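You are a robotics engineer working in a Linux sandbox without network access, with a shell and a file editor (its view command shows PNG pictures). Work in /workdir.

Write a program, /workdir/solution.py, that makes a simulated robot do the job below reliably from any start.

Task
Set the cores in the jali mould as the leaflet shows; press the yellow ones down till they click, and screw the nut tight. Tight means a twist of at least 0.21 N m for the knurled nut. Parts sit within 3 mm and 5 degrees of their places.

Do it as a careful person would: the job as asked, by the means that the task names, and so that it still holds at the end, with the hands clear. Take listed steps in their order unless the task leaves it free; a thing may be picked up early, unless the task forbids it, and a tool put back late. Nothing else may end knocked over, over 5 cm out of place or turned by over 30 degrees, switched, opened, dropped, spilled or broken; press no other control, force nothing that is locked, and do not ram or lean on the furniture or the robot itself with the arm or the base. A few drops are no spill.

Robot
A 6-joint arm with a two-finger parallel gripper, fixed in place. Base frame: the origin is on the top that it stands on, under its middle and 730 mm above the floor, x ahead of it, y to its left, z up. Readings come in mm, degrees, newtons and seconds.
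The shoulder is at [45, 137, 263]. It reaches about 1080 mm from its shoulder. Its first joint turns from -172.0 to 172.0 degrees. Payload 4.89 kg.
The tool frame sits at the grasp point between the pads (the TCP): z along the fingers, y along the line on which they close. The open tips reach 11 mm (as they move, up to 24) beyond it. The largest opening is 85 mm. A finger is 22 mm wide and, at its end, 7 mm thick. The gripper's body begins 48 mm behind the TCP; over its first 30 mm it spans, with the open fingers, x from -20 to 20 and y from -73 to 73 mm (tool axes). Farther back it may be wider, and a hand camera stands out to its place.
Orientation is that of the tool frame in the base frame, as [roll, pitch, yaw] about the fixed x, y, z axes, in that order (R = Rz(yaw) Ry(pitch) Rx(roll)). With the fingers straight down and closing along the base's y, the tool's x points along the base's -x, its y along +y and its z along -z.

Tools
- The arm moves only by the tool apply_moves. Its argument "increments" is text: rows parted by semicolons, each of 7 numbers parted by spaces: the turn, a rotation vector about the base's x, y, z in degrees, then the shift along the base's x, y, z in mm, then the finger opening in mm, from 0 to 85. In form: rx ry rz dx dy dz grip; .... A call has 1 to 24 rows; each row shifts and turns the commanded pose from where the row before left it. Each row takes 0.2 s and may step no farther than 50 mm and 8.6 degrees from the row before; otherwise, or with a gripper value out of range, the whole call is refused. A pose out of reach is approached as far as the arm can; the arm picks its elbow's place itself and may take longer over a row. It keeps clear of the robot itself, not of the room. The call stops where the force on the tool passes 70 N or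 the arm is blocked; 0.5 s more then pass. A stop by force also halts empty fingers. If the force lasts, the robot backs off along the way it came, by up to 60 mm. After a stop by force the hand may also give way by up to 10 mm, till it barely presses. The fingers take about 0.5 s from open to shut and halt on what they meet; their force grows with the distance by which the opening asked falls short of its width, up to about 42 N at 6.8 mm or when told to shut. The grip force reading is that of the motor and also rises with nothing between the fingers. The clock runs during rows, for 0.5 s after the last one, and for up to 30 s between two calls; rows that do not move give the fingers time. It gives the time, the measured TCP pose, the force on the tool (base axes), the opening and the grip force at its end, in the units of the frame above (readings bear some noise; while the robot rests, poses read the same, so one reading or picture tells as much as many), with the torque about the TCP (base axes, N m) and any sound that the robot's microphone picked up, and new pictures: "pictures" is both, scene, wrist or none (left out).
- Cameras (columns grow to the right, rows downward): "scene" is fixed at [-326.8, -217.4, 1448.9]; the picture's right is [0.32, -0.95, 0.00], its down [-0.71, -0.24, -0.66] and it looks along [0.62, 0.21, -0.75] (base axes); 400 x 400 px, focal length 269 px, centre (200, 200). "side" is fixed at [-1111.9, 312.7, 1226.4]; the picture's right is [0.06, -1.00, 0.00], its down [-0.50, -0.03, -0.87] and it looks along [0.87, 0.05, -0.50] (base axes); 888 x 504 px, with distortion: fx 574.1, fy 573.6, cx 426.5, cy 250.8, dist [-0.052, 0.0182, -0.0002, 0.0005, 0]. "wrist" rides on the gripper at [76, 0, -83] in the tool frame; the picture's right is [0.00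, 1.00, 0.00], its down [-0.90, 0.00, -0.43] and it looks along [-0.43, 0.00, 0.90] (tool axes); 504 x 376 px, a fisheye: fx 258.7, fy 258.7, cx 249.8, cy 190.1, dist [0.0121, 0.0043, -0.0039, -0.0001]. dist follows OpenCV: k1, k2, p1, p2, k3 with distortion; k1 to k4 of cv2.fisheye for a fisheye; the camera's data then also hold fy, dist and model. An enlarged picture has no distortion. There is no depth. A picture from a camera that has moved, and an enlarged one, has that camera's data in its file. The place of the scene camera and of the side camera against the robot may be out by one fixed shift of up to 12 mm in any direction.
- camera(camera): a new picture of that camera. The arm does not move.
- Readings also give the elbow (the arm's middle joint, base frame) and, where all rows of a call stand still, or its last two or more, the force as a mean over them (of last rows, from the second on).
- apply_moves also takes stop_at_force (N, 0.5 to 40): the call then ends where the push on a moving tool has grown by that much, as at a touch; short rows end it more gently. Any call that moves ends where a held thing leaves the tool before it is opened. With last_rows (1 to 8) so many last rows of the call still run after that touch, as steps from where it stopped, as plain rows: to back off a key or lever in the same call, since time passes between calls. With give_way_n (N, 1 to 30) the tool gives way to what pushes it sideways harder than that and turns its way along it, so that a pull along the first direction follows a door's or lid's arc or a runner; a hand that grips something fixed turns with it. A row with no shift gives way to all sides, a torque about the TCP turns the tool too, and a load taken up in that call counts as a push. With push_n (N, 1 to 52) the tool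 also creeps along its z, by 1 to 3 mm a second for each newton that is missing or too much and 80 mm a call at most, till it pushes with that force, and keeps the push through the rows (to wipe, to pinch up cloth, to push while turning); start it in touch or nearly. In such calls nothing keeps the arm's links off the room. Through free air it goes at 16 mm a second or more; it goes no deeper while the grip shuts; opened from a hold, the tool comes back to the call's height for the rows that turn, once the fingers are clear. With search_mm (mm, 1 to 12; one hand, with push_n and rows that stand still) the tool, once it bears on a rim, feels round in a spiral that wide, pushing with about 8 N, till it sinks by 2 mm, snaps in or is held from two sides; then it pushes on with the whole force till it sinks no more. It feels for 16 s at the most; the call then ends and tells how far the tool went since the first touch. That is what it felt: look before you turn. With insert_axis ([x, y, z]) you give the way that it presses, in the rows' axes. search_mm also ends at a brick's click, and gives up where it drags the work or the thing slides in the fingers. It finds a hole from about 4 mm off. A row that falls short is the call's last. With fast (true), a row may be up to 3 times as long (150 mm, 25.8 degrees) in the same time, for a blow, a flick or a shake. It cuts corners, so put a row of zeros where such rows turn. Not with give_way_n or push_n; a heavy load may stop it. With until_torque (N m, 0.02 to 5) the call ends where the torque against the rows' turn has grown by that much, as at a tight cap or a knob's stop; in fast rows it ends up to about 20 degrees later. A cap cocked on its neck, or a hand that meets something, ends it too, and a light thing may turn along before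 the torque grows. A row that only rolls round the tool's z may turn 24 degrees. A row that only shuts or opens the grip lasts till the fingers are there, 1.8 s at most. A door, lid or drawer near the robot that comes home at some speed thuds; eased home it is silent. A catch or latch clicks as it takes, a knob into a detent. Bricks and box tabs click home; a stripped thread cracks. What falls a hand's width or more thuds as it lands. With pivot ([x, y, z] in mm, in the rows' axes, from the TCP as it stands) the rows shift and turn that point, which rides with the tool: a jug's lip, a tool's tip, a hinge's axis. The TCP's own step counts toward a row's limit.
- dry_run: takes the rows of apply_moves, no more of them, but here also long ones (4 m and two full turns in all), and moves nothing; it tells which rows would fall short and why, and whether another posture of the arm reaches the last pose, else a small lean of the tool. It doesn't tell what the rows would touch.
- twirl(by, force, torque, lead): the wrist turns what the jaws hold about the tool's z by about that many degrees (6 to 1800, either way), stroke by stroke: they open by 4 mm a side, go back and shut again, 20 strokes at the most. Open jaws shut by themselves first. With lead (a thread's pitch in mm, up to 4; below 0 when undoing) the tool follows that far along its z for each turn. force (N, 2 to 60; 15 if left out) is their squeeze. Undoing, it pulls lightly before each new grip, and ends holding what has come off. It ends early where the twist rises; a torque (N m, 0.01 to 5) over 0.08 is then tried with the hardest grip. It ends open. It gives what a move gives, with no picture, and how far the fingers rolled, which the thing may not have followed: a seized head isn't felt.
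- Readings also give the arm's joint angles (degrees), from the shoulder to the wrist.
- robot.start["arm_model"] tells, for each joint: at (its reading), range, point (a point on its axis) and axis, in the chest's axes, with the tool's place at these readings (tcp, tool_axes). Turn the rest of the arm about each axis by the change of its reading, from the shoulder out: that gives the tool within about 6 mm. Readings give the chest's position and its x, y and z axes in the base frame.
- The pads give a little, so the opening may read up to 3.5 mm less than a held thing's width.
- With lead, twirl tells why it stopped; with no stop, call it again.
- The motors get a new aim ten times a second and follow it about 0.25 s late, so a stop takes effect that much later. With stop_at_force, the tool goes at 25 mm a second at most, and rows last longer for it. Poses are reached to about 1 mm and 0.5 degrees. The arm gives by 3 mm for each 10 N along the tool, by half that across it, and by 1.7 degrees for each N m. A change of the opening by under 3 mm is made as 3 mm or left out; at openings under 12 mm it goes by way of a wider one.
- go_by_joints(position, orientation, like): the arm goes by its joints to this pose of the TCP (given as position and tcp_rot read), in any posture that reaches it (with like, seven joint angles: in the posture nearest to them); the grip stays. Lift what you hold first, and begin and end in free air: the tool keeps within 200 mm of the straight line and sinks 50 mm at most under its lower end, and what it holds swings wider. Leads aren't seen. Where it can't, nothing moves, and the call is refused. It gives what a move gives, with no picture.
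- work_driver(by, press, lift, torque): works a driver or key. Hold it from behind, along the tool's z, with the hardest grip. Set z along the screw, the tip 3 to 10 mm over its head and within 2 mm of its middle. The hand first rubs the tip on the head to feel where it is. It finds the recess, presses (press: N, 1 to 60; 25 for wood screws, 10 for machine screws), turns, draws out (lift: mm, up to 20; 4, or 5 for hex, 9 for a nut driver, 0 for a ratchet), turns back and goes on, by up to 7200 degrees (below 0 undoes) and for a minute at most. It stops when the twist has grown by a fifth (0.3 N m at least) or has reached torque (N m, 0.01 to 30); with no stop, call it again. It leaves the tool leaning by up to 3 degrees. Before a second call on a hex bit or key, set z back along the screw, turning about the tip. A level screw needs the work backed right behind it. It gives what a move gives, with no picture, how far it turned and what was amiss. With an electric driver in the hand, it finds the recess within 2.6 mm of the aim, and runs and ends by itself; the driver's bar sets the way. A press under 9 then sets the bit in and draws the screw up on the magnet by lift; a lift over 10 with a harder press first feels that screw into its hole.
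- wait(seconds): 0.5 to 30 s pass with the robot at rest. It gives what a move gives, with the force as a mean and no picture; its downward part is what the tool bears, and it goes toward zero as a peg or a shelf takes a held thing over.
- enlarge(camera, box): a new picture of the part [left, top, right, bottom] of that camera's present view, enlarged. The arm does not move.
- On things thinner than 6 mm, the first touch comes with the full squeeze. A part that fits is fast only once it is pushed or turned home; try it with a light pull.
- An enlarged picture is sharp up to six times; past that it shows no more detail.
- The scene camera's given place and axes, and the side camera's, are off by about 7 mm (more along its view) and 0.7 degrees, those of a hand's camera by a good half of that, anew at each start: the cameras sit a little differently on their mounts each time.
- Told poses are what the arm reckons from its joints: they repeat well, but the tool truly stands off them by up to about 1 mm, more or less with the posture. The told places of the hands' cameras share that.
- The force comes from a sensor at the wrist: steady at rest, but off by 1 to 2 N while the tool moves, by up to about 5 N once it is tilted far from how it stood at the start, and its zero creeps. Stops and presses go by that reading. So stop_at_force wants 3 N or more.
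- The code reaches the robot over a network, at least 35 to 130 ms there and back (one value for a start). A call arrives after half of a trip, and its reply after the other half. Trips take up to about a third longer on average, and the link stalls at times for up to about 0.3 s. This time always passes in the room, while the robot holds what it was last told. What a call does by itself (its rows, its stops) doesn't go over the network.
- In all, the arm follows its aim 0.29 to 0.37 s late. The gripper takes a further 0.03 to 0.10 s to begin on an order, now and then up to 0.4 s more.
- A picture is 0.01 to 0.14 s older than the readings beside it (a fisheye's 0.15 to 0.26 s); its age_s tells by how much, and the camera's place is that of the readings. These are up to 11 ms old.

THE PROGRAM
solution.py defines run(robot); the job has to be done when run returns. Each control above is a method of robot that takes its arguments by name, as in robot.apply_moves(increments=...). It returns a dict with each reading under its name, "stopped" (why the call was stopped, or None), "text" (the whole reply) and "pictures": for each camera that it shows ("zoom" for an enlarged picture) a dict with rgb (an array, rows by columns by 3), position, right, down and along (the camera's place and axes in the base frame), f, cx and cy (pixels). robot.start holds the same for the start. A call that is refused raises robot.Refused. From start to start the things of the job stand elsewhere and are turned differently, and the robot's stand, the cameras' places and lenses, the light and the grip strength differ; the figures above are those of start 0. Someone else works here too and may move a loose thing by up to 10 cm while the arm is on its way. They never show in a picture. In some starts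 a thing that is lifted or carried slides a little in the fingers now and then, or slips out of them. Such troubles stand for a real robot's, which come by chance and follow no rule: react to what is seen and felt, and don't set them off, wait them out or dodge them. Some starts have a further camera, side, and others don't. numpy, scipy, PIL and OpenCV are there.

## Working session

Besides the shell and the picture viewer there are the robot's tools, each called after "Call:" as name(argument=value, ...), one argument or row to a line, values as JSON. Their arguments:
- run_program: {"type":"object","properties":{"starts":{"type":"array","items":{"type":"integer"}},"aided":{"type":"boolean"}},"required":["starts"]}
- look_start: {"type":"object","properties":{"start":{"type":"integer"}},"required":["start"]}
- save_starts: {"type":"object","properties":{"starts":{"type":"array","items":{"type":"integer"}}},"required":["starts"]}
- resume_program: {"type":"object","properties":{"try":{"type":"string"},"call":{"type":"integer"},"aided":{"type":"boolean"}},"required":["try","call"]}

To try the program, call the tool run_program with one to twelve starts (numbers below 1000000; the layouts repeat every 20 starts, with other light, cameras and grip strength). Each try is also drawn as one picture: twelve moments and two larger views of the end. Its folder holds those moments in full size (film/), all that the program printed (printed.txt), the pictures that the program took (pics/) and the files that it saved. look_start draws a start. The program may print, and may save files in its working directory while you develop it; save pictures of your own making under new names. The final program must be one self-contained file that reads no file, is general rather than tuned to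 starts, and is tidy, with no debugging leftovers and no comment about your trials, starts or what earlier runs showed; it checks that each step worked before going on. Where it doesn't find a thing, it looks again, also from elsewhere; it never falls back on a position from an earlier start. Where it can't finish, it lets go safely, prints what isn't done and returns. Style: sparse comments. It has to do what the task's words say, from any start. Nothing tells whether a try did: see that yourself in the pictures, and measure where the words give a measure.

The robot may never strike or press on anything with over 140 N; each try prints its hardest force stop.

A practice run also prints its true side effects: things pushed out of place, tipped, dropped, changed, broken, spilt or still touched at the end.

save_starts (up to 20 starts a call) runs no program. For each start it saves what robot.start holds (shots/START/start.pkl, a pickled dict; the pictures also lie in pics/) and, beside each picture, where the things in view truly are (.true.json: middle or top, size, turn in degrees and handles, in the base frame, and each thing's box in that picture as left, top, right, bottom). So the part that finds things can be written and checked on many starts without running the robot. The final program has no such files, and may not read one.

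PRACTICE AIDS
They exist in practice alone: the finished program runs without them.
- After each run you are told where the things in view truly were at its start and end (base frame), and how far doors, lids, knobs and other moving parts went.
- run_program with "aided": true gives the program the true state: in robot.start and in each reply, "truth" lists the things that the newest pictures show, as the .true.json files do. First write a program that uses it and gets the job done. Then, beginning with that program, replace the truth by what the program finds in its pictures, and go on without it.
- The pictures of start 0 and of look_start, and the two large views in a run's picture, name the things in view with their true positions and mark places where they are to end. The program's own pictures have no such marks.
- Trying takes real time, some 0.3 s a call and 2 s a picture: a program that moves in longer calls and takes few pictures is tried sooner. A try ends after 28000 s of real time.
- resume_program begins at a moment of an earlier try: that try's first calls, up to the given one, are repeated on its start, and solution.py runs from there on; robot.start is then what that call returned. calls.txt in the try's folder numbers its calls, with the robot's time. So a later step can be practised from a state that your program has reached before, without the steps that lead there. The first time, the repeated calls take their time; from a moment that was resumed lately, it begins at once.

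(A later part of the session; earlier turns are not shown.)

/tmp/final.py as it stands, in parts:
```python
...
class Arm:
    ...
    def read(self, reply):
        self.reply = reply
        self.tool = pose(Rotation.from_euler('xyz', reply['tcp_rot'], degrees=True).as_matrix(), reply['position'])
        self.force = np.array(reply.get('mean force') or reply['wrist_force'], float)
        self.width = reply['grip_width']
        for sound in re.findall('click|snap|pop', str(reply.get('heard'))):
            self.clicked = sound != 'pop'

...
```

Call:
run_program(
  starts=[75,76,77,78,79,80,81,82,83,84],
)

```text
start 75: the program ran to its end; ended at 1084 s after 636 calls; force stops 0; side effects: none; picture: runs/036_start75/film.png
truly, at the start (base frame, mm): petal core middle [938.0, -176.0, 29.0], turned -15.0 degrees; petal core middle [933.0, -352.0, 29.0], turned -29.0 degrees; petal core middle [649.0, -110.0, 29.0], turned -161.0 degrees; petal core middle [745.0, -464.0, 29.0], turned 5.0 degrees; fan core middle [101.0, -342.0, 29.0], turned 162.0 degrees; fan core middle [441.0, -128.0, 29.0], turned -77.0 degrees; fan core middle [305.0, -257.0, 29.0], turned 133.0 degrees; fan core middle [100.0, -459.0, 29.0], turned -88.0 degrees; centre core middle [265.0, -391.0, 26.0], turned -108.0 degrees; small round core middle [692.0, -285.0, 12.0], turned -179.0 degrees; small round core middle [772.0, -403.0, 12.0], turned -11.0 degrees; small round core middle [744.0, -207.0, 12.0], turned 127.0 degrees; knurled nut middle [470.0, -520.0, 8.0], turned -90.0 degrees; jali mould middle [500.0, -340.0, 37.0], turned -180.0 degrees; leaflet middle [524.0, -662.0, 133.0], turned -179.0 degrees
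truly, at the end (base frame, mm): petal core middle [436.0, -276.0, 33.0], turned -45.0 degrees; petal core middle [436.0, -404.0, 33.0], turned -135.0 degrees; petal core middle [563.0, -276.0, 33.0], turned -135.0 degrees; petal core middle [563.0, -404.0, 33.0], turned -45.0 degrees; fan core middle [593.0, -340.0, 33.0], turned 90.0 degrees; fan core middle [407.0, -340.0, 33.0], turned -90.0 degrees; fan core middle [500.0, -247.0, 33.0], turned 180.0 degrees; fan core middle [500.0, -433.0, 33.0], turned 0.0 degrees; centre core middle [500.0, -340.0, 30.0], turned -58.0 degrees; small round core middle [553.0, -339.0, 33.0], turned 45.0 degrees; small round core middle [500.0, -392.0, 33.0], turned -131.0 degrees; small round core middle [500.0, -286.0, 33.0], turned -135.0 degrees; small round core middle [447.0, -339.0, 33.0], turned -157.0 degrees; knurled nut middle [500.0, -339.0, 64.0], turned -93.0 degrees; jali mould middle [500.0, -339.0, 37.0], turned 180.0 degrees; leaflet middle [524.0, -662.0, 133.0], turned -179.0 degrees

start 76: the program ran to its end; ended at 1002 s after 566 calls; force stops 0; side effects: none; picture: runs/036_start76/film.png
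truly, at the start (base frame, mm): petal core middle [849.0, -138.0, 29.0], turned -100.0 degrees; petal core middle [915.0, -295.0, 29.0], turned 63.0 degrees; petal core middle [806.0, -293.0, 29.0], turned -73.0 degrees; petal core middle [850.0, -434.0, 29.0], turned -36.0 degrees; fan core middle [363.0, -351.0, 29.0], turned -51.0 degrees; fan core middle [306.0, -148.0, 29.0], turned 28.0 degrees; fan core middle [482.0, -480.0, 29.0], turned 170.0 degrees; fan core middle [218.0, -404.0, 29.0], turned -84.0 degrees; centre core middle [414.0, -142.0, 26.0], turned -14.0 degrees; small round core middle [1002.0, -247.0, 12.0], turned 84.0 degrees; small round core middle [770.0, -72.0, 12.0], turned 118.0 degrees; small round core middle [928.0, -126.0, 12.0], turned -26.0 degrees; small round core middle [1000.0, -59.0, 12.0], turned -175.0 degrees; knurled nut middle [365.0, -488.0, 8.0], turned -156.0 degrees; leaflet middle [614.0, -619.0, 133.0], turned 179.0 degrees
truly, at the end (base frame, mm): petal core middle [535.0, -354.0, 33.0], turned -135.0 degrees; petal core middle [536.0, -226.0, 33.0], turned 135.0 degrees; petal core middle [664.0, -353.0, 33.0], turned -45.0 degrees; petal core middle [663.0, -226.0, 33.0], turned 45.0 degrees; fan core middle [507.0, -290.0, 33.0], turned -90.0 degrees; fan core middle [693.0, -290.0, 33.0], turned 89.0 degrees; fan core middle [600.0, -197.0, 33.0], turned 180.0 degrees; fan core middle [600.0, -383.0, 33.0], turned 1.0 degrees; centre core middle [599.0, -289.0, 30.0], turned -14.0 degrees; small round core middle [546.0, -289.0, 33.0], turned 18.0 degrees; small round core middle [652.0, -289.0, 33.0], turned -165.0 degrees; small round core middle [599.0, -342.0, 33.0], turned -80.0 degrees; small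 round core middle [599.0, -236.0, 33.0], turned 88.0 degrees; knurled nut middle [599.0, -289.0, 64.0], turned -159.0 degrees; jali mould middle [599.0, -289.0, 37.0], turned 180.0 degrees; leaflet middle [614.0, -619.0, 133.0], turned 179.0 degrees

start 77: the program ran to its end; ended at 995 s after 592 calls; force stops 0; side effects: none; picture: runs/036_start77/film.png
truly, at the start (base frame, mm): petal core middle [860.0, -172.0, 29.0], turned 151.0 degrees; petal core middle [690.0, -366.0, 29.0], turned -100.0 degrees; petal core middle [864.0, -546.0, 29.0], turned 34.0 degrees; petal core middle [721.0, -574.0, 29.0], turned 130.0 degrees; fan core middle [172.0, -173.0, 29.0], turned 103.0 degrees; fan core middle [109.0, -438.0, 29.0], turned 52.0 degrees; fan core middle [183.0, -443.0, 29.0], turned -95.0 degrees; fan core middle [259.0, -424.0, 29.0], turned -74.0 degrees; centre core middle [-11.0, -287.0, 26.0], turned -9.0 degrees; small round core middle [732.0, -468.0, 12.0], turned 96.0 degrees; small round core middle [641.0, -16.0, 12.0], turned 23.0 degrees; small round core middle [880.0, -269.0, 12.0], turned 131.0 degrees; small round core middle [875.0, -441.0, 12.0], turned 171.0 degrees; knurled nut middle [255.0, -316.0, 8.0], turned 28.0 degrees; leaflet middle [387.0, -637.0, 133.0], turned 178.0 degrees; jali mould middle [450.0, -340.0, 37.0], turned 180.0 degrees
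truly, at the end (base frame, mm): petal core middle [514.0, -403.0, 33.0], turned 135.0 degrees; petal core middle [514.0, -276.0, 33.0], turned -135.0 degrees; petal core middle [387.0, -276.0, 33.0], turned -45.0 degrees; petal core middle [386.0, -404.0, 33.0], turned 45.0 degrees; fan core middle [450.0, -246.0, 33.0], turned -180.0 degrees; fan core middle [543.0, -339.0, 33.0], turned 90.0 degrees; fan core middle [450.0, -433.0, 33.0], turned 0.0 degrees; fan core middle [357.0, -340.0, 33.0], turned -89.0 degrees; centre core middle [449.0, -339.0, 30.0], turned 80.0 degrees; small round core middle [450.0, -287.0, 33.0], turned -135.0 degrees; small round core middle [503.0, -340.0, 33.0], turned 1.0 degrees; small round core middle [450.0, -393.0, 33.0], turned -106.0 degrees; small round core middle [397.0, -340.0, 33.0], turned 14.0 degrees; knurled nut middle [450.0, -340.0, 64.0], turned 19.0 degrees; jali mould middle [450.0, -340.0, 37.0], turned 180.0 degrees; leaflet middle [387.0, -637.0, 133.0], turned 178.0 degrees

start 78: the program ran to its end; ended at 1088 s after 675 calls; force stops 0; side effects: none; picture: runs/036_start78/film.png
truly, at the start (base frame, mm): petal core middle [739.0, -282.0, 29.0], turned 164.0 degrees; petal core middle [862.0, -464.0, 29.0], turned 30.0 degrees; petal core middle [729.0, -181.0, 29.0], turned 177.0 degrees; petal core middle [721.0, -417.0, 29.0], turned -157.0 degrees; fan core middle [352.0, -7.0, 29.0], turned 56.0 degrees; fan core middle [195.0, -331.0, 29.0], turned 86.0 degrees; fan core middle [253.0, -242.0, 29.0], turned -21.0 degrees; fan core middle [292.0, -424.0, 29.0], turned -133.0 degrees; centre core middle [117.0, -346.0, 26.0], turned 112.0 degrees; small round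 core middle [961.0, -256.0, 12.0], turned -31.0 degrees; small round core middle [512.0, -13.0, 12.0], turned -106.0 degrees; small round core middle [815.0, -201.0, 12.0], turned -97.0 degrees; small round core middle [828.0, -9.0, 12.0], turned 172.0 degrees; knurled nut middle [437.0, -96.0, 8.0], turned -47.0 degrees; jali mould middle [500.0, -290.0, 37.0], turned 180.0 degrees; leaflet middle [513.0, -613.0, 133.0], turned 177.0 degrees
truly, at the end (base frame, mm): petal core middle [436.0, -226.0, 33.0], turned 135.0 degrees; petal core middle [436.0, -354.0, 33.0], turned 45.0 degrees; petal core middle [564.0, -227.0, 33.0], turned -135.0 degrees; petal core middle [563.0, -354.0, 33.0], turned 135.0 degrees; fan core middle [592.0, -290.0, 33.0], turned 89.0 degrees; fan core middle [500.0, -197.0, 33.0], turned -180.0 degrees; fan core middle [500.0, -383.0, 33.0], turned 0.0 degrees; fan core middle [407.0, -290.0, 33.0], turned -90.0 degrees; centre core middle [500.0, -290.0, 30.0], turned 156.0 degrees; small round core middle [500.0, -343.0, 33.0], turned 92.0 degrees; small round core middle [500.0, -237.0, 33.0], turned 89.0 degrees; small round core middle [553.0, -290.0, 33.0], turned 42.0 degrees; small round core middle [447.0, -290.0, 33.0], turned -31.0 degrees; knurled nut middle [500.0, -290.0, 64.0], turned -101.0 degrees; jali mould middle [500.0, -290.0, 37.0], turned 180.0 degrees; leaflet middle [513.0, -613.0, 133.0], turned 177.0 degrees

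start 79: the program ran to its end; ended at 938 s after 569 calls; force stops 0; side effects: none; picture: runs/036_start79/film.png
truly, at the start (base frame, mm): petal core middle [725.0, -254.0, 29.0], turned -133.0 degrees; petal core middle [554.0, -27.0, 29.0], turned -134.0 degrees; petal core middle [966.0, -138.0, 29.0], turned -17.0 degrees; petal core middle [770.0, -467.0, 29.0], turned -169.0 degrees; fan core middle [181.0, -171.0, 29.0], turned 131.0 degrees; fan core middle [283.0, -307.0, 29.0], turned 160.0 degrees; fan core middle [418.0, -7.0, 29.0], turned 115.0 degrees; fan core middle [166.0, -380.0, 29.0], turned -90.0 degrees; centre core middle [264.0, -194.0, 26.0], turned 176.0 degrees; small round core middle [754.0, -357.0, 12.0], turned -132.0 degrees; small round core middle [848.0, -224.0, 12.0], turned 10.0 degrees; small round core middle [567.0, -468.0, 12.0], turned 170.0 degrees; small round core middle [654.0, 0.0, 12.0], turned 35.0 degrees; knurled nut middle [103.0, -296.0, 8.0], turned -135.0 degrees; jali mould middle [500.0, -290.0, 37.0], turned 180.0 degrees
truly, at the end (base frame, mm): petal core middle [564.0, -227.0, 33.0], turned -135.0 degrees; petal core middle [436.0, -227.0, 33.0], turned 135.0 degrees; petal core middle [436.0, -354.0, 33.0], turned -135.0 degrees; petal core middle [564.0, -354.0, 33.0], turned 135.0 degrees; fan core middle [500.0, -197.0, 33.0], turned -180.0 degrees; fan core middle [407.0, -290.0, 33.0], turned -90.0 degrees; fan core middle [593.0, -290.0, 33.0], turned 91.0 degrees; fan core middle [500.0, -383.0, 33.0], turned 0.0 degrees; centre core middle [500.0, -290.0, 30.0], turned -154.0 degrees; small round core middle [553.0, -290.0, 33.0], turned -163.0 degrees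; small round core middle [447.0, -290.0, 33.0], turned 10.0 degrees; small round core middle [500.0, -343.0, 33.0], turned 85.0 degrees; small round core middle [500.0, -237.0, 33.0], turned 74.0 degrees; knurled nut middle [500.0, -290.0, 64.0], turned -100.0 degrees; jali mould middle [500.0, -290.0, 37.0], turned -180.0 degrees; leaflet middle [469.0, -605.0, 133.0], turned -179.0 degrees

start 80: the program ran to its end; ended at 909 s after 522 calls; force stops 0; side effects: none; picture: runs/036_start80/film.png
truly, at the start (base frame, mm): petal core middle [689.0, -191.0, 29.0], turned -84.0 degrees; petal core middle [732.0, -395.0, 29.0], turned 122.0 degrees; petal core middle [864.0, -441.0, 29.0], turned 77.0 degrees; petal core middle [839.0, -139.0, 29.0], turned -90.0 degrees; fan core middle [281.0, -470.0, 29.0], turned -85.0 degrees; fan core middle [476.0, -91.0, 29.0], turned 176.0 degrees; fan core middle [185.0, -466.0, 29.0], turned -51.0 degrees; fan core middle [283.0, -316.0, 29.0], turned -158.0 degrees; centre core middle [267.0, -231.0, 26.0], turned 127.0 degrees; small round core middle [774.0, -262.0, 12.0], turned 61.0 degrees; small round core middle [760.0, -525.0, 12.0], turned 54.0 degrees; small round core middle [849.0, -343.0, 12.0], turned -136.0 degrees; small round core middle [768.0, -80.0, 12.0], turned 159.0 degrees; knurled nut middle [310.0, -389.0, 8.0], turned 154.0 degrees; jali mould middle [500.0, -340.0, 37.0], turned 180.0 degrees
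truly, at the end (base frame, mm): petal core middle [564.0, -276.0, 33.0], turned -135.0 degrees; petal core middle [564.0, -403.0, 33.0], turned 135.0 degrees; petal core middle [436.0, -277.0, 33.0], turned 135.0 degrees; petal core middle [437.0, -404.0, 33.0], turned -135.0 degrees; fan core middle [500.0, -432.0, 33.0], turned 0.0 degrees; fan core middle [593.0, -339.0, 33.0], turned 90.0 degrees; fan core middle [500.0, -246.0, 33.0], turned -180.0 degrees; fan core middle [407.0, -340.0, 33.0], turned -90.0 degrees; centre core middle [500.0, -339.0, 30.0], turned -158.0 degrees; small round core middle [553.0, -340.0, 33.0], turned 45.0 degrees; small round core middle [500.0, -287.0, 33.0], turned -120.0 degrees; small round core middle [500.0, -393.0, 33.0], turned 60.0 degrees; small round core middle [447.0, -340.0, 33.0], turned 45.0 degrees; knurled nut middle [500.0, -340.0, 64.0], turned 139.0 degrees; jali mould middle [500.0, -340.0, 37.0], turned -180.0 degrees; leaflet middle [522.0, -672.0, 133.0], turned -179.0 degrees

start 81: the program ran to its end; ended at 940 s after 549 calls; force stops 0; side effects: none; picture: runs/036_start81/film.png
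truly, at the start (base frame, mm): petal core middle [589.0, -133.0, 29.0], turned 54.0 degrees; petal core middle [765.0, -70.0, 29.0], turned -53.0 degrees; petal core middle [769.0, -393.0, 29.0], turned 175.0 degrees; petal core middle [934.0, -243.0, 29.0], turned 21.0 degrees; fan core middle [351.0, -157.0, 29.0], turned 100.0 degrees; fan core middle [324.0, -508.0, 29.0], turned 76.0 degrees; fan core middle [240.0, -437.0, 29.0], turned 25.0 degrees; fan core middle [437.0, -522.0, 29.0], turned 17.0 degrees; centre core middle [337.0, -401.0, 26.0], turned -71.0 degrees; small round core middle [904.0, -358.0, 12.0], turned 142.0 degrees; small round core middle [794.0, -301.0, 12.0], turned 76.0 degrees; small round core middle [777.0, -218.0, 12.0], turned -115.0 degrees; small round core middle [774.0, -503.0, 12.0], turned -15.0 degrees; knurled nut middle [203.0, -276.0, 8.0], turned 110.0 degrees
truly, at the end (base frame, mm): petal core middle [614.0, -276.0, 33.0], turned 45.0 degrees; petal core middle [486.0, -404.0, 33.0], turned -135.0 degrees; petal core middle [614.0, -404.0, 33.0], turned 135.0 degrees; petal core middle [486.0, -276.0, 33.0], turned -45.0 degrees; fan core middle [550.0, -247.0, 33.0], turned 180.0 degrees; fan core middle [643.0, -340.0, 33.0], turned 90.0 degrees; fan core middle [457.0, -340.0, 33.0], turned -90.0 degrees; fan core middle [550.0, -433.0, 33.0], turned 1.0 degrees; centre core middle [550.0, -340.0, 30.0], turned -42.0 degrees; small round core middle [550.0, -393.0, 33.0], turned 74.0 degrees; small round core middle [550.0, -287.0, 33.0], turned -135.0 degrees; small round core middle [603.0, -340.0, 33.0], turned 44.0 degrees; small round core middle [497.0, -340.0, 33.0], turned 41.0 degrees; knurled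 nut middle [550.0, -340.0, 64.0], turned 140.0 degrees; jali mould middle [550.0, -340.0, 37.0], turned 180.0 degrees; leaflet middle [554.0, -671.0, 133.0], turned -179.0 degrees

start 82: the program ran to its end; ended at 3102 s after 1861 calls; force stops 0; side effects: jm dot3 on the floor; jm pan was pushed out of place; picture: runs/036_start82/film.png
truly, at the start (base frame, mm): petal core middle [710.0, -61.0, 29.0], turned 89.0 degrees; petal core middle [940.0, -228.0, 29.0], turned 110.0 degrees; petal core middle [818.0, -200.0, 29.0], turned -142.0 degrees; petal core middle [780.0, -396.0, 29.0], turned -164.0 degrees; fan core middle [168.0, -396.0, 29.0], turned 58.0 degrees; fan core middle [444.0, -517.0, 29.0], turned 168.0 degrees; fan core middle [391.0, -92.0, 29.0], turned 100.0 degrees; fan core middle [323.0, -261.0, 29.0], turned 75.0 degrees; centre core middle [352.0, -443.0, 26.0], turned -18.0 degrees; small round core middle [872.0, -429.0, 12.0], turned -68.0 degrees; small round core middle [752.0, -491.0, 12.0], turned 5.0 degrees; small round core middle [608.0, -68.0, 12.0], turned 10.0 degrees; knurled nut middle [325.0, -347.0, 8.0], turned 112.0 degrees; jali mould middle [550.0, -340.0, 37.0], turned 180.0 degrees
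truly, at the end (base frame, mm): petal core middle [710.0, -61.0, 29.0], turned 89.0 degrees; petal core middle [940.0, -228.0, 29.0], turned 110.0 degrees; petal core middle [818.0, -200.0, 29.0], turned -142.0 degrees; petal core middle [780.0, -396.0, 29.0], turned -164.0 degrees; fan core middle [168.0, -396.0, 29.0], turned 58.0 degrees; fan core middle [444.0, -517.0, 29.0], turned 168.0 degrees; fan core middle [349.0, 21.0, 29.0], turned 157.0 degrees; fan core middle [323.0, -261.0, 29.0], turned 75.0 degrees; centre core middle [506.0, -135.0, 30.0], turned 121.0 degrees; small round core middle [505.0, -83.0, 33.0], turned -83.0 degrees; small round core middle [506.0, -189.0, 33.0], turned -19.0 degrees; small round core middle [558.0, -135.0, 33.0], turned -152.0 degrees; knurled nut middle [505.0, -136.0, 64.0], turned 111.0 degrees; leaflet middle [580.0, -663.0, 133.0], turned 180.0 degrees
Not done: seat 1 x yellow core, seat 4 x petal core, seat 4 x fan core, inspect the mould. Last trouble: no yellow core can be taken

start 83: the program ran to its end; ended at 1030 s after 618 calls; force stops 0; side effects: none; picture: runs/036_start83/film.png
truly, at the start (base frame, mm): petal core middle [579.0, -121.0, 29.0], turned 74.0 degrees; petal core middle [941.0, -330.0, 29.0], turned 107.0 degrees; petal core middle [866.0, -487.0, 29.0], turned 92.0 degrees; petal core middle [737.0, -487.0, 29.0], turned 92.0 degrees; fan core middle [260.0, -239.0, 29.0], turned -176.0 degrees; fan core middle [270.0, -323.0, 29.0], turned 27.0 degrees; fan core middle [301.0, -422.0, 29.0], turned 55.0 degrees; fan core middle [331.0, -527.0, 29.0], turned 163.0 degrees; centre core middle [94.0, -435.0, 26.0], turned -133.0 degrees; small round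 core middle [847.0, -130.0, 12.0], turned 173.0 degrees; small round core middle [715.0, -330.0, 12.0], turned 139.0 degrees; small round core middle [802.0, -334.0, 12.0], turned -20.0 degrees; knurled nut middle [312.0, -130.0, 8.0], turned -23.0 degrees; leaflet middle [515.0, -670.0, 133.0], turned -179.0 degrees; jali mould middle [500.0, -340.0, 37.0], turned 180.0 degrees
truly, at the end (base frame, mm): petal core middle [563.0, -276.0, 33.0], turned 45.0 degrees; petal core middle [435.0, -276.0, 33.0], turned 135.0 degrees; petal core middle [436.0, -403.0, 33.0], turned 45.0 degrees; petal core middle [563.0, -403.0, 33.0], turned 135.0 degrees; fan core middle [500.0, -433.0, 33.0], turned 0.0 degrees; fan core middle [407.0, -340.0, 33.0], turned -90.0 degrees; fan core middle [593.0, -339.0, 33.0], turned 90.0 degrees; fan core middle [499.0, -246.0, 33.0], turned 180.0 degrees; centre core middle [500.0, -339.0, 30.0], turned -89.0 degrees; small round core middle [500.0, -393.0, 33.0], turned -105.0 degrees; small round core middle [553.0, -340.0, 33.0], turned -60.0 degrees; small round core middle [500.0, -287.0, 33.0], turned 90.0 degrees; small round core middle [447.0, -340.0, 33.0], turned -52.0 degrees; knurled nut middle [500.0, -340.0, 64.0], turned -10.0 degrees; jali mould middle [500.0, -340.0, 37.0], turned -180.0 degrees; leaflet middle [515.0, -670.0, 133.0], turned -179.0 degrees

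start 84: the program ran to its end; ended at 975 s after 590 calls; force stops 0; side effects: none; picture: runs/036_start84/film.png
truly, at the start (base frame, mm): petal core middle [750.0, -296.0, 29.0], turned -2.0 degrees; petal core middle [551.0, -78.0, 29.0], turned 28.0 degrees; petal core middle [875.0, -435.0, 29.0], turned -40.0 degrees; petal core middle [736.0, -405.0, 29.0], turned 178.0 degrees; fan core middle [99.0, -278.0, 29.0], turned 122.0 degrees; fan core middle [284.0, -123.0, 29.0], turned 115.0 degrees; fan core middle [148.0, -427.0, 29.0], turned 43.0 degrees; fan core middle [316.0, -469.0, 29.0], turned 13.0 degrees; centre core middle [243.0, -285.0, 26.0], turned -114.0 degrees; knurled nut middle [249.0, -381.0, 8.0], turned -176.0 degrees; leaflet middle [568.0, -612.0, 133.0], turned 180.0 degrees; jali mould middle [500.0, -290.0, 37.0], turned 180.0 degrees
truly, at the end (base frame, mm): petal core middle [563.0, -226.0, 33.0], turned 45.0 degrees; petal core middle [436.0, -226.0, 33.0], turned -45.0 degrees; petal core middle [436.0, -354.0, 33.0], turned -135.0 degrees; petal core middle [564.0, -353.0, 33.0], turned 135.0 degrees; fan core middle [407.0, -290.0, 33.0], turned -90.0 degrees; fan core middle [499.0, -197.0, 33.0], turned 180.0 degrees; fan core middle [593.0, -289.0, 33.0], turned 90.0 degrees; fan core middle [500.0, -383.0, 33.0], turned 0.0 degrees; centre core middle [500.0, -289.0, 30.0], turned -70.0 degrees; small round core middle [553.0, -290.0, 33.0], turned 45.0 degrees; small round core middle [500.0, -237.0, 33.0], turned 91.0 degrees; small round core middle [447.0, -290.0, 33.0], turned 5.0 degrees; small round core middle [500.0, -343.0, 33.0], turned -58.0 degrees; knurled nut middle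 [500.0, -290.0, 64.0], turned -162.0 degrees; jali mould middle [500.0, -290.0, 37.0], turned -180.0 degrees; leaflet middle [568.0, -612.0, 133.0], turned 180.0 degrees
```

View /workdir/runs/036_start82/film.png

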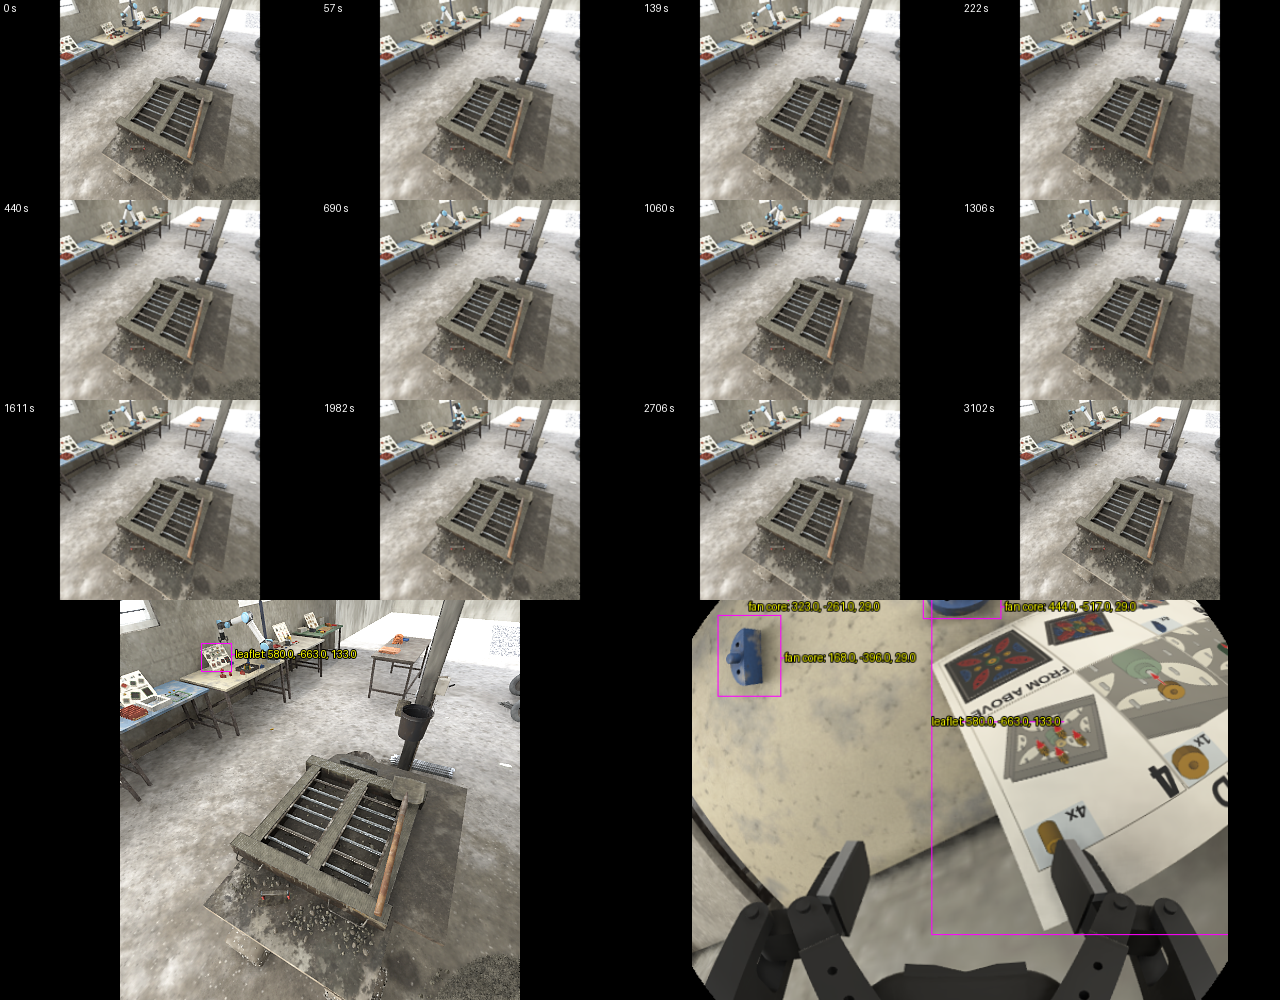

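```bash
cd /workdir/runs/036_start82; ls; ls pics | wc -l; ls film; cat printed.txt | head -20; wc calls.txt; head -c 1500 calls.txt
```

```text
calls.txt
film
film.png
pics
printed.txt
solution.py
1166
00_0s.png
01_57s.png
02_139s.png
03_222s.png
04_440s.png
05_690s.png
06_1060s.png
07_1306s.png
08_1611s.png
09_1982s.png
10_2706s.png
11_3102s.png
Not done: seat 1 x yellow core, seat 4 x petal core, seat 4 x fan core, inspect the mould. Last trouble: no yellow core can be taken
 1861  7444 43807 calls.txt
1 2.3 s apply_moves
2 2.4 s camera
3 8.4 s apply_moves
4 9.5 s apply_moves
5 10.7 s apply_moves
6 10.8 s enlarge
7 10.9 s camera
8 14.0 s apply_moves
9 15.3 s apply_moves
10 15.4 s enlarge
11 15.5 s camera
12 18.6 s apply_moves
13 20.0 s apply_moves
14 20.1 s enlarge
15 20.2 s camera
16 23.3 s apply_moves
17 24.6 s apply_moves
18 24.6 s enlarge
19 24.8 s camera
20 29.3 s apply_moves
21 30.6 s apply_moves
22 30.9 s enlarge
23 34.6 s apply_moves
24 35.9 s apply_moves
25 35.9 s enlarge
26 39.9 s apply_moves
27 41.1 s apply_moves
28 41.2 s enlarge
29 49.4 s apply_moves
30 51.3 s apply_moves
31 52.5 s apply_moves
32 52.6 s camera
33 52.9 s enlarge
34 54.2 s apply_moves
35 57.2 s apply_moves
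36 58.1 s apply_moves
37 58.2 s enlarge
38 60.1 s apply_moves
39 60.2 s enlarge
40 62.4 s apply_moves
41 65.0 s apply_moves
42 65.0 s enlarge
43 65.4 s camera
44 66.4 s apply_moves
45 67.3 s apply_moves
46 68.2 s apply_moves
47 68.2 s enlarge
48 72.2 s apply_moves
49 73.3 s apply_moves
50 73.4 s enlarge
51 73.5 s camera
52 78.2 s apply_moves
53 79.6 s apply_moves
54 80.7 s apply_moves
55 80.8 s enlarge
56 83.6 s apply_moves
57 85.2 s apply_moves
58 85.3 s enlarge
59 87.8 s apply_moves
60 89.4 s apply_moves
61 89.5 s enlarge
62 92.0 s apply_moves
63 94.5 s apply_moves
64 95.6 s apply_moves
65 96.4 s apply_moves
66 97.9 s apply_moves
67 100.2 s apply_moves
68 101.3 s apply_moves
69 102.8 s apply_moves
70 102.9 s camera
71 109.0 s apply_moves
72 110.1 s apply_moves
73 111.4 s apply_moves
74 111.5 
```

```bash
cd /workdir/runs/036_start82; ls pics | head -20; ls pics/*.png | wc -l; python - <<'E'
import glob,json,os
fs=sorted(glob.glob('pics/*.json'))
print(open(fs[10]).read()[:600])
E
ls /workdir/dev; cat /workdir/dev/d_log.py
```

```text
000_scene.json
000_scene.png
000_side.json
000_side.png
000_wrist.json
000_wrist.png
002_wrist.json
002_wrist.png
007_zoom.json
007_zoom.png
008_wrist.json
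008_wrist.png
012_zoom.json
012_zoom.png
013_wrist.json
013_wrist.png
017_zoom.json
017_zoom.png
018_wrist.json
018_wrist.png
583
{"position": [542.2, -435.8, 461.3], "right": [-0.9962, 0.0875, 0.0041], "down": [0.0806, 0.8986, 0.4314], "along": [0.0341, 0.4301, -0.9021], "f": 655.4, "cx": 275.4, "cy": 460.7, "age_s": 0.243}
build.sh
cal.pkl
case_021_start31.pkl
case_021_start35.pkl
d_drop.py
d_log.py
d_pull.py
d_res55.py
d_res55b.py
d_shift.py
data.py
dbg.py
drops.pkl
e2.py
e3.py
e4.py
e5.py
e6.py
e7.py
e8.py
ed.py
expbase.py
final.sh
final_v1.py
gen.py
lay0.pkl
lay1.pkl
lay10.pkl
lay11.pkl
lay12.pkl
lay13.pkl
lay14.pkl
lay15.pkl
lay16.pkl
lay17.pkl
lay18.pkl
lay19.pkl
lay2.pkl
lay3.pkl
lay4.pkl
lay5.pkl
lay6.pkl
lay7.pkl
lay8.pkl
lay9.pkl
leaf.pkl
lint.py
old
p1_geom.py
p2_models.py
p3_vision.py
p4_arm.py
p5_find.py
p6_scene.py
p7_plan.py
p8_job.py
rv.py
t1.py
t10.py
t11.py
t12.py
t13.py
t14.py
t15.py
t16.py
t17.py
t18.py
t19.py
t2.py
t20.py
t21.py
t22.py
t23.py
t24.py
t25.py
t26.py
t27.py
t28.py
t29.py
t3.py
t30.py
t31.py
t32.py
t33.py
t34.py
t35.py
t36.py
t37.py
t38.py
t39.py
t4.py
t40.py
t41.py
t42.py
t43.py
t44.py
t5.py
t6.py
t7.py
t8.py
t9.py
t_col.py
truth.py


# ---- practice only
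import pickle, time, traceback
np.set_printoptions(precision=2, suppress=True, linewidth=200)
_job, _views, _lines = [], [], []
def note(*a):
    def f(x):
        if isinstance(x, (float, np.floating)): return '%.2f' % x
        if isinstance(x, tuple): return '(' + ' '.join(map(f, x)) + ')'
        return str(x)
    _lines.append('%6.1f v%d ' % (_job[0].arm.reply['t'], len(_views)) + ' '.join(map(f, a)))
_view = Eye.view
def _logged(self, picture):
    v = _view(self, picture); j = _job[0]; sc = j.scene
    _views.append(dict(jpg=cv2.imencode('.png', v.rgb.astype(np.uint8))[1] if False else None, name=picture.get('file'), f=v.f, centre=v.centre, tool=v.tool, mount=self.mount, width=self.arm.width,
        fisheye=v.fisheye, tint=self.table_tint.copy(), mould=sc.mould, leaflet=sc.leaflet, loose=[(p.kind.name, p.pose, p.quality, p.blur, p.astray) for p in sc.loose],
        seated=[(k.name, i) for k, i in sc.seated], held=j.kind and j.grasp.pose is not None and (j.kind.name, j.grasp.pose), t=self.arm.reply['t']))
    return v
Eye.view = _logged
_read = Arm.read
def _lread(self, reply):
    _read(self, reply)
    if _job and hasattr(_job[0], 'arm') and (reply.get('heard') or (reply.get('stopped') and TOUCH not in reply['stopped'])):
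        note('  REPLY', reply.get('heard'), '|', reply.get('stopped'), '|', self.tool[:3, 3], self.width)
Arm.read = _lread
_init = Job.__init__
def _jinit(self, robot): _job.append(self); _init(self, robot)
Job.__init__ = _jinit
_run = run
def run(robot):
    t0 = time.process_time()
    try:
        _run(robot)
    except Exception:
        _lines.append(traceback.format_exc()); print(traceback.format_exc()[-600:])
    finally:
        open('notes.txt', 'w').write('\n'.join(_lines) + '\n'); pickle.dump(_views, open('views.pkl', 'wb'))
        print('seated', len(_job[0].scene.seated), 't', _job[0].arm.reply['t'], 'cpu', round(time.process_time() - t0), 'troubles', sum('TROUBLE' in l for l in _lines))
```

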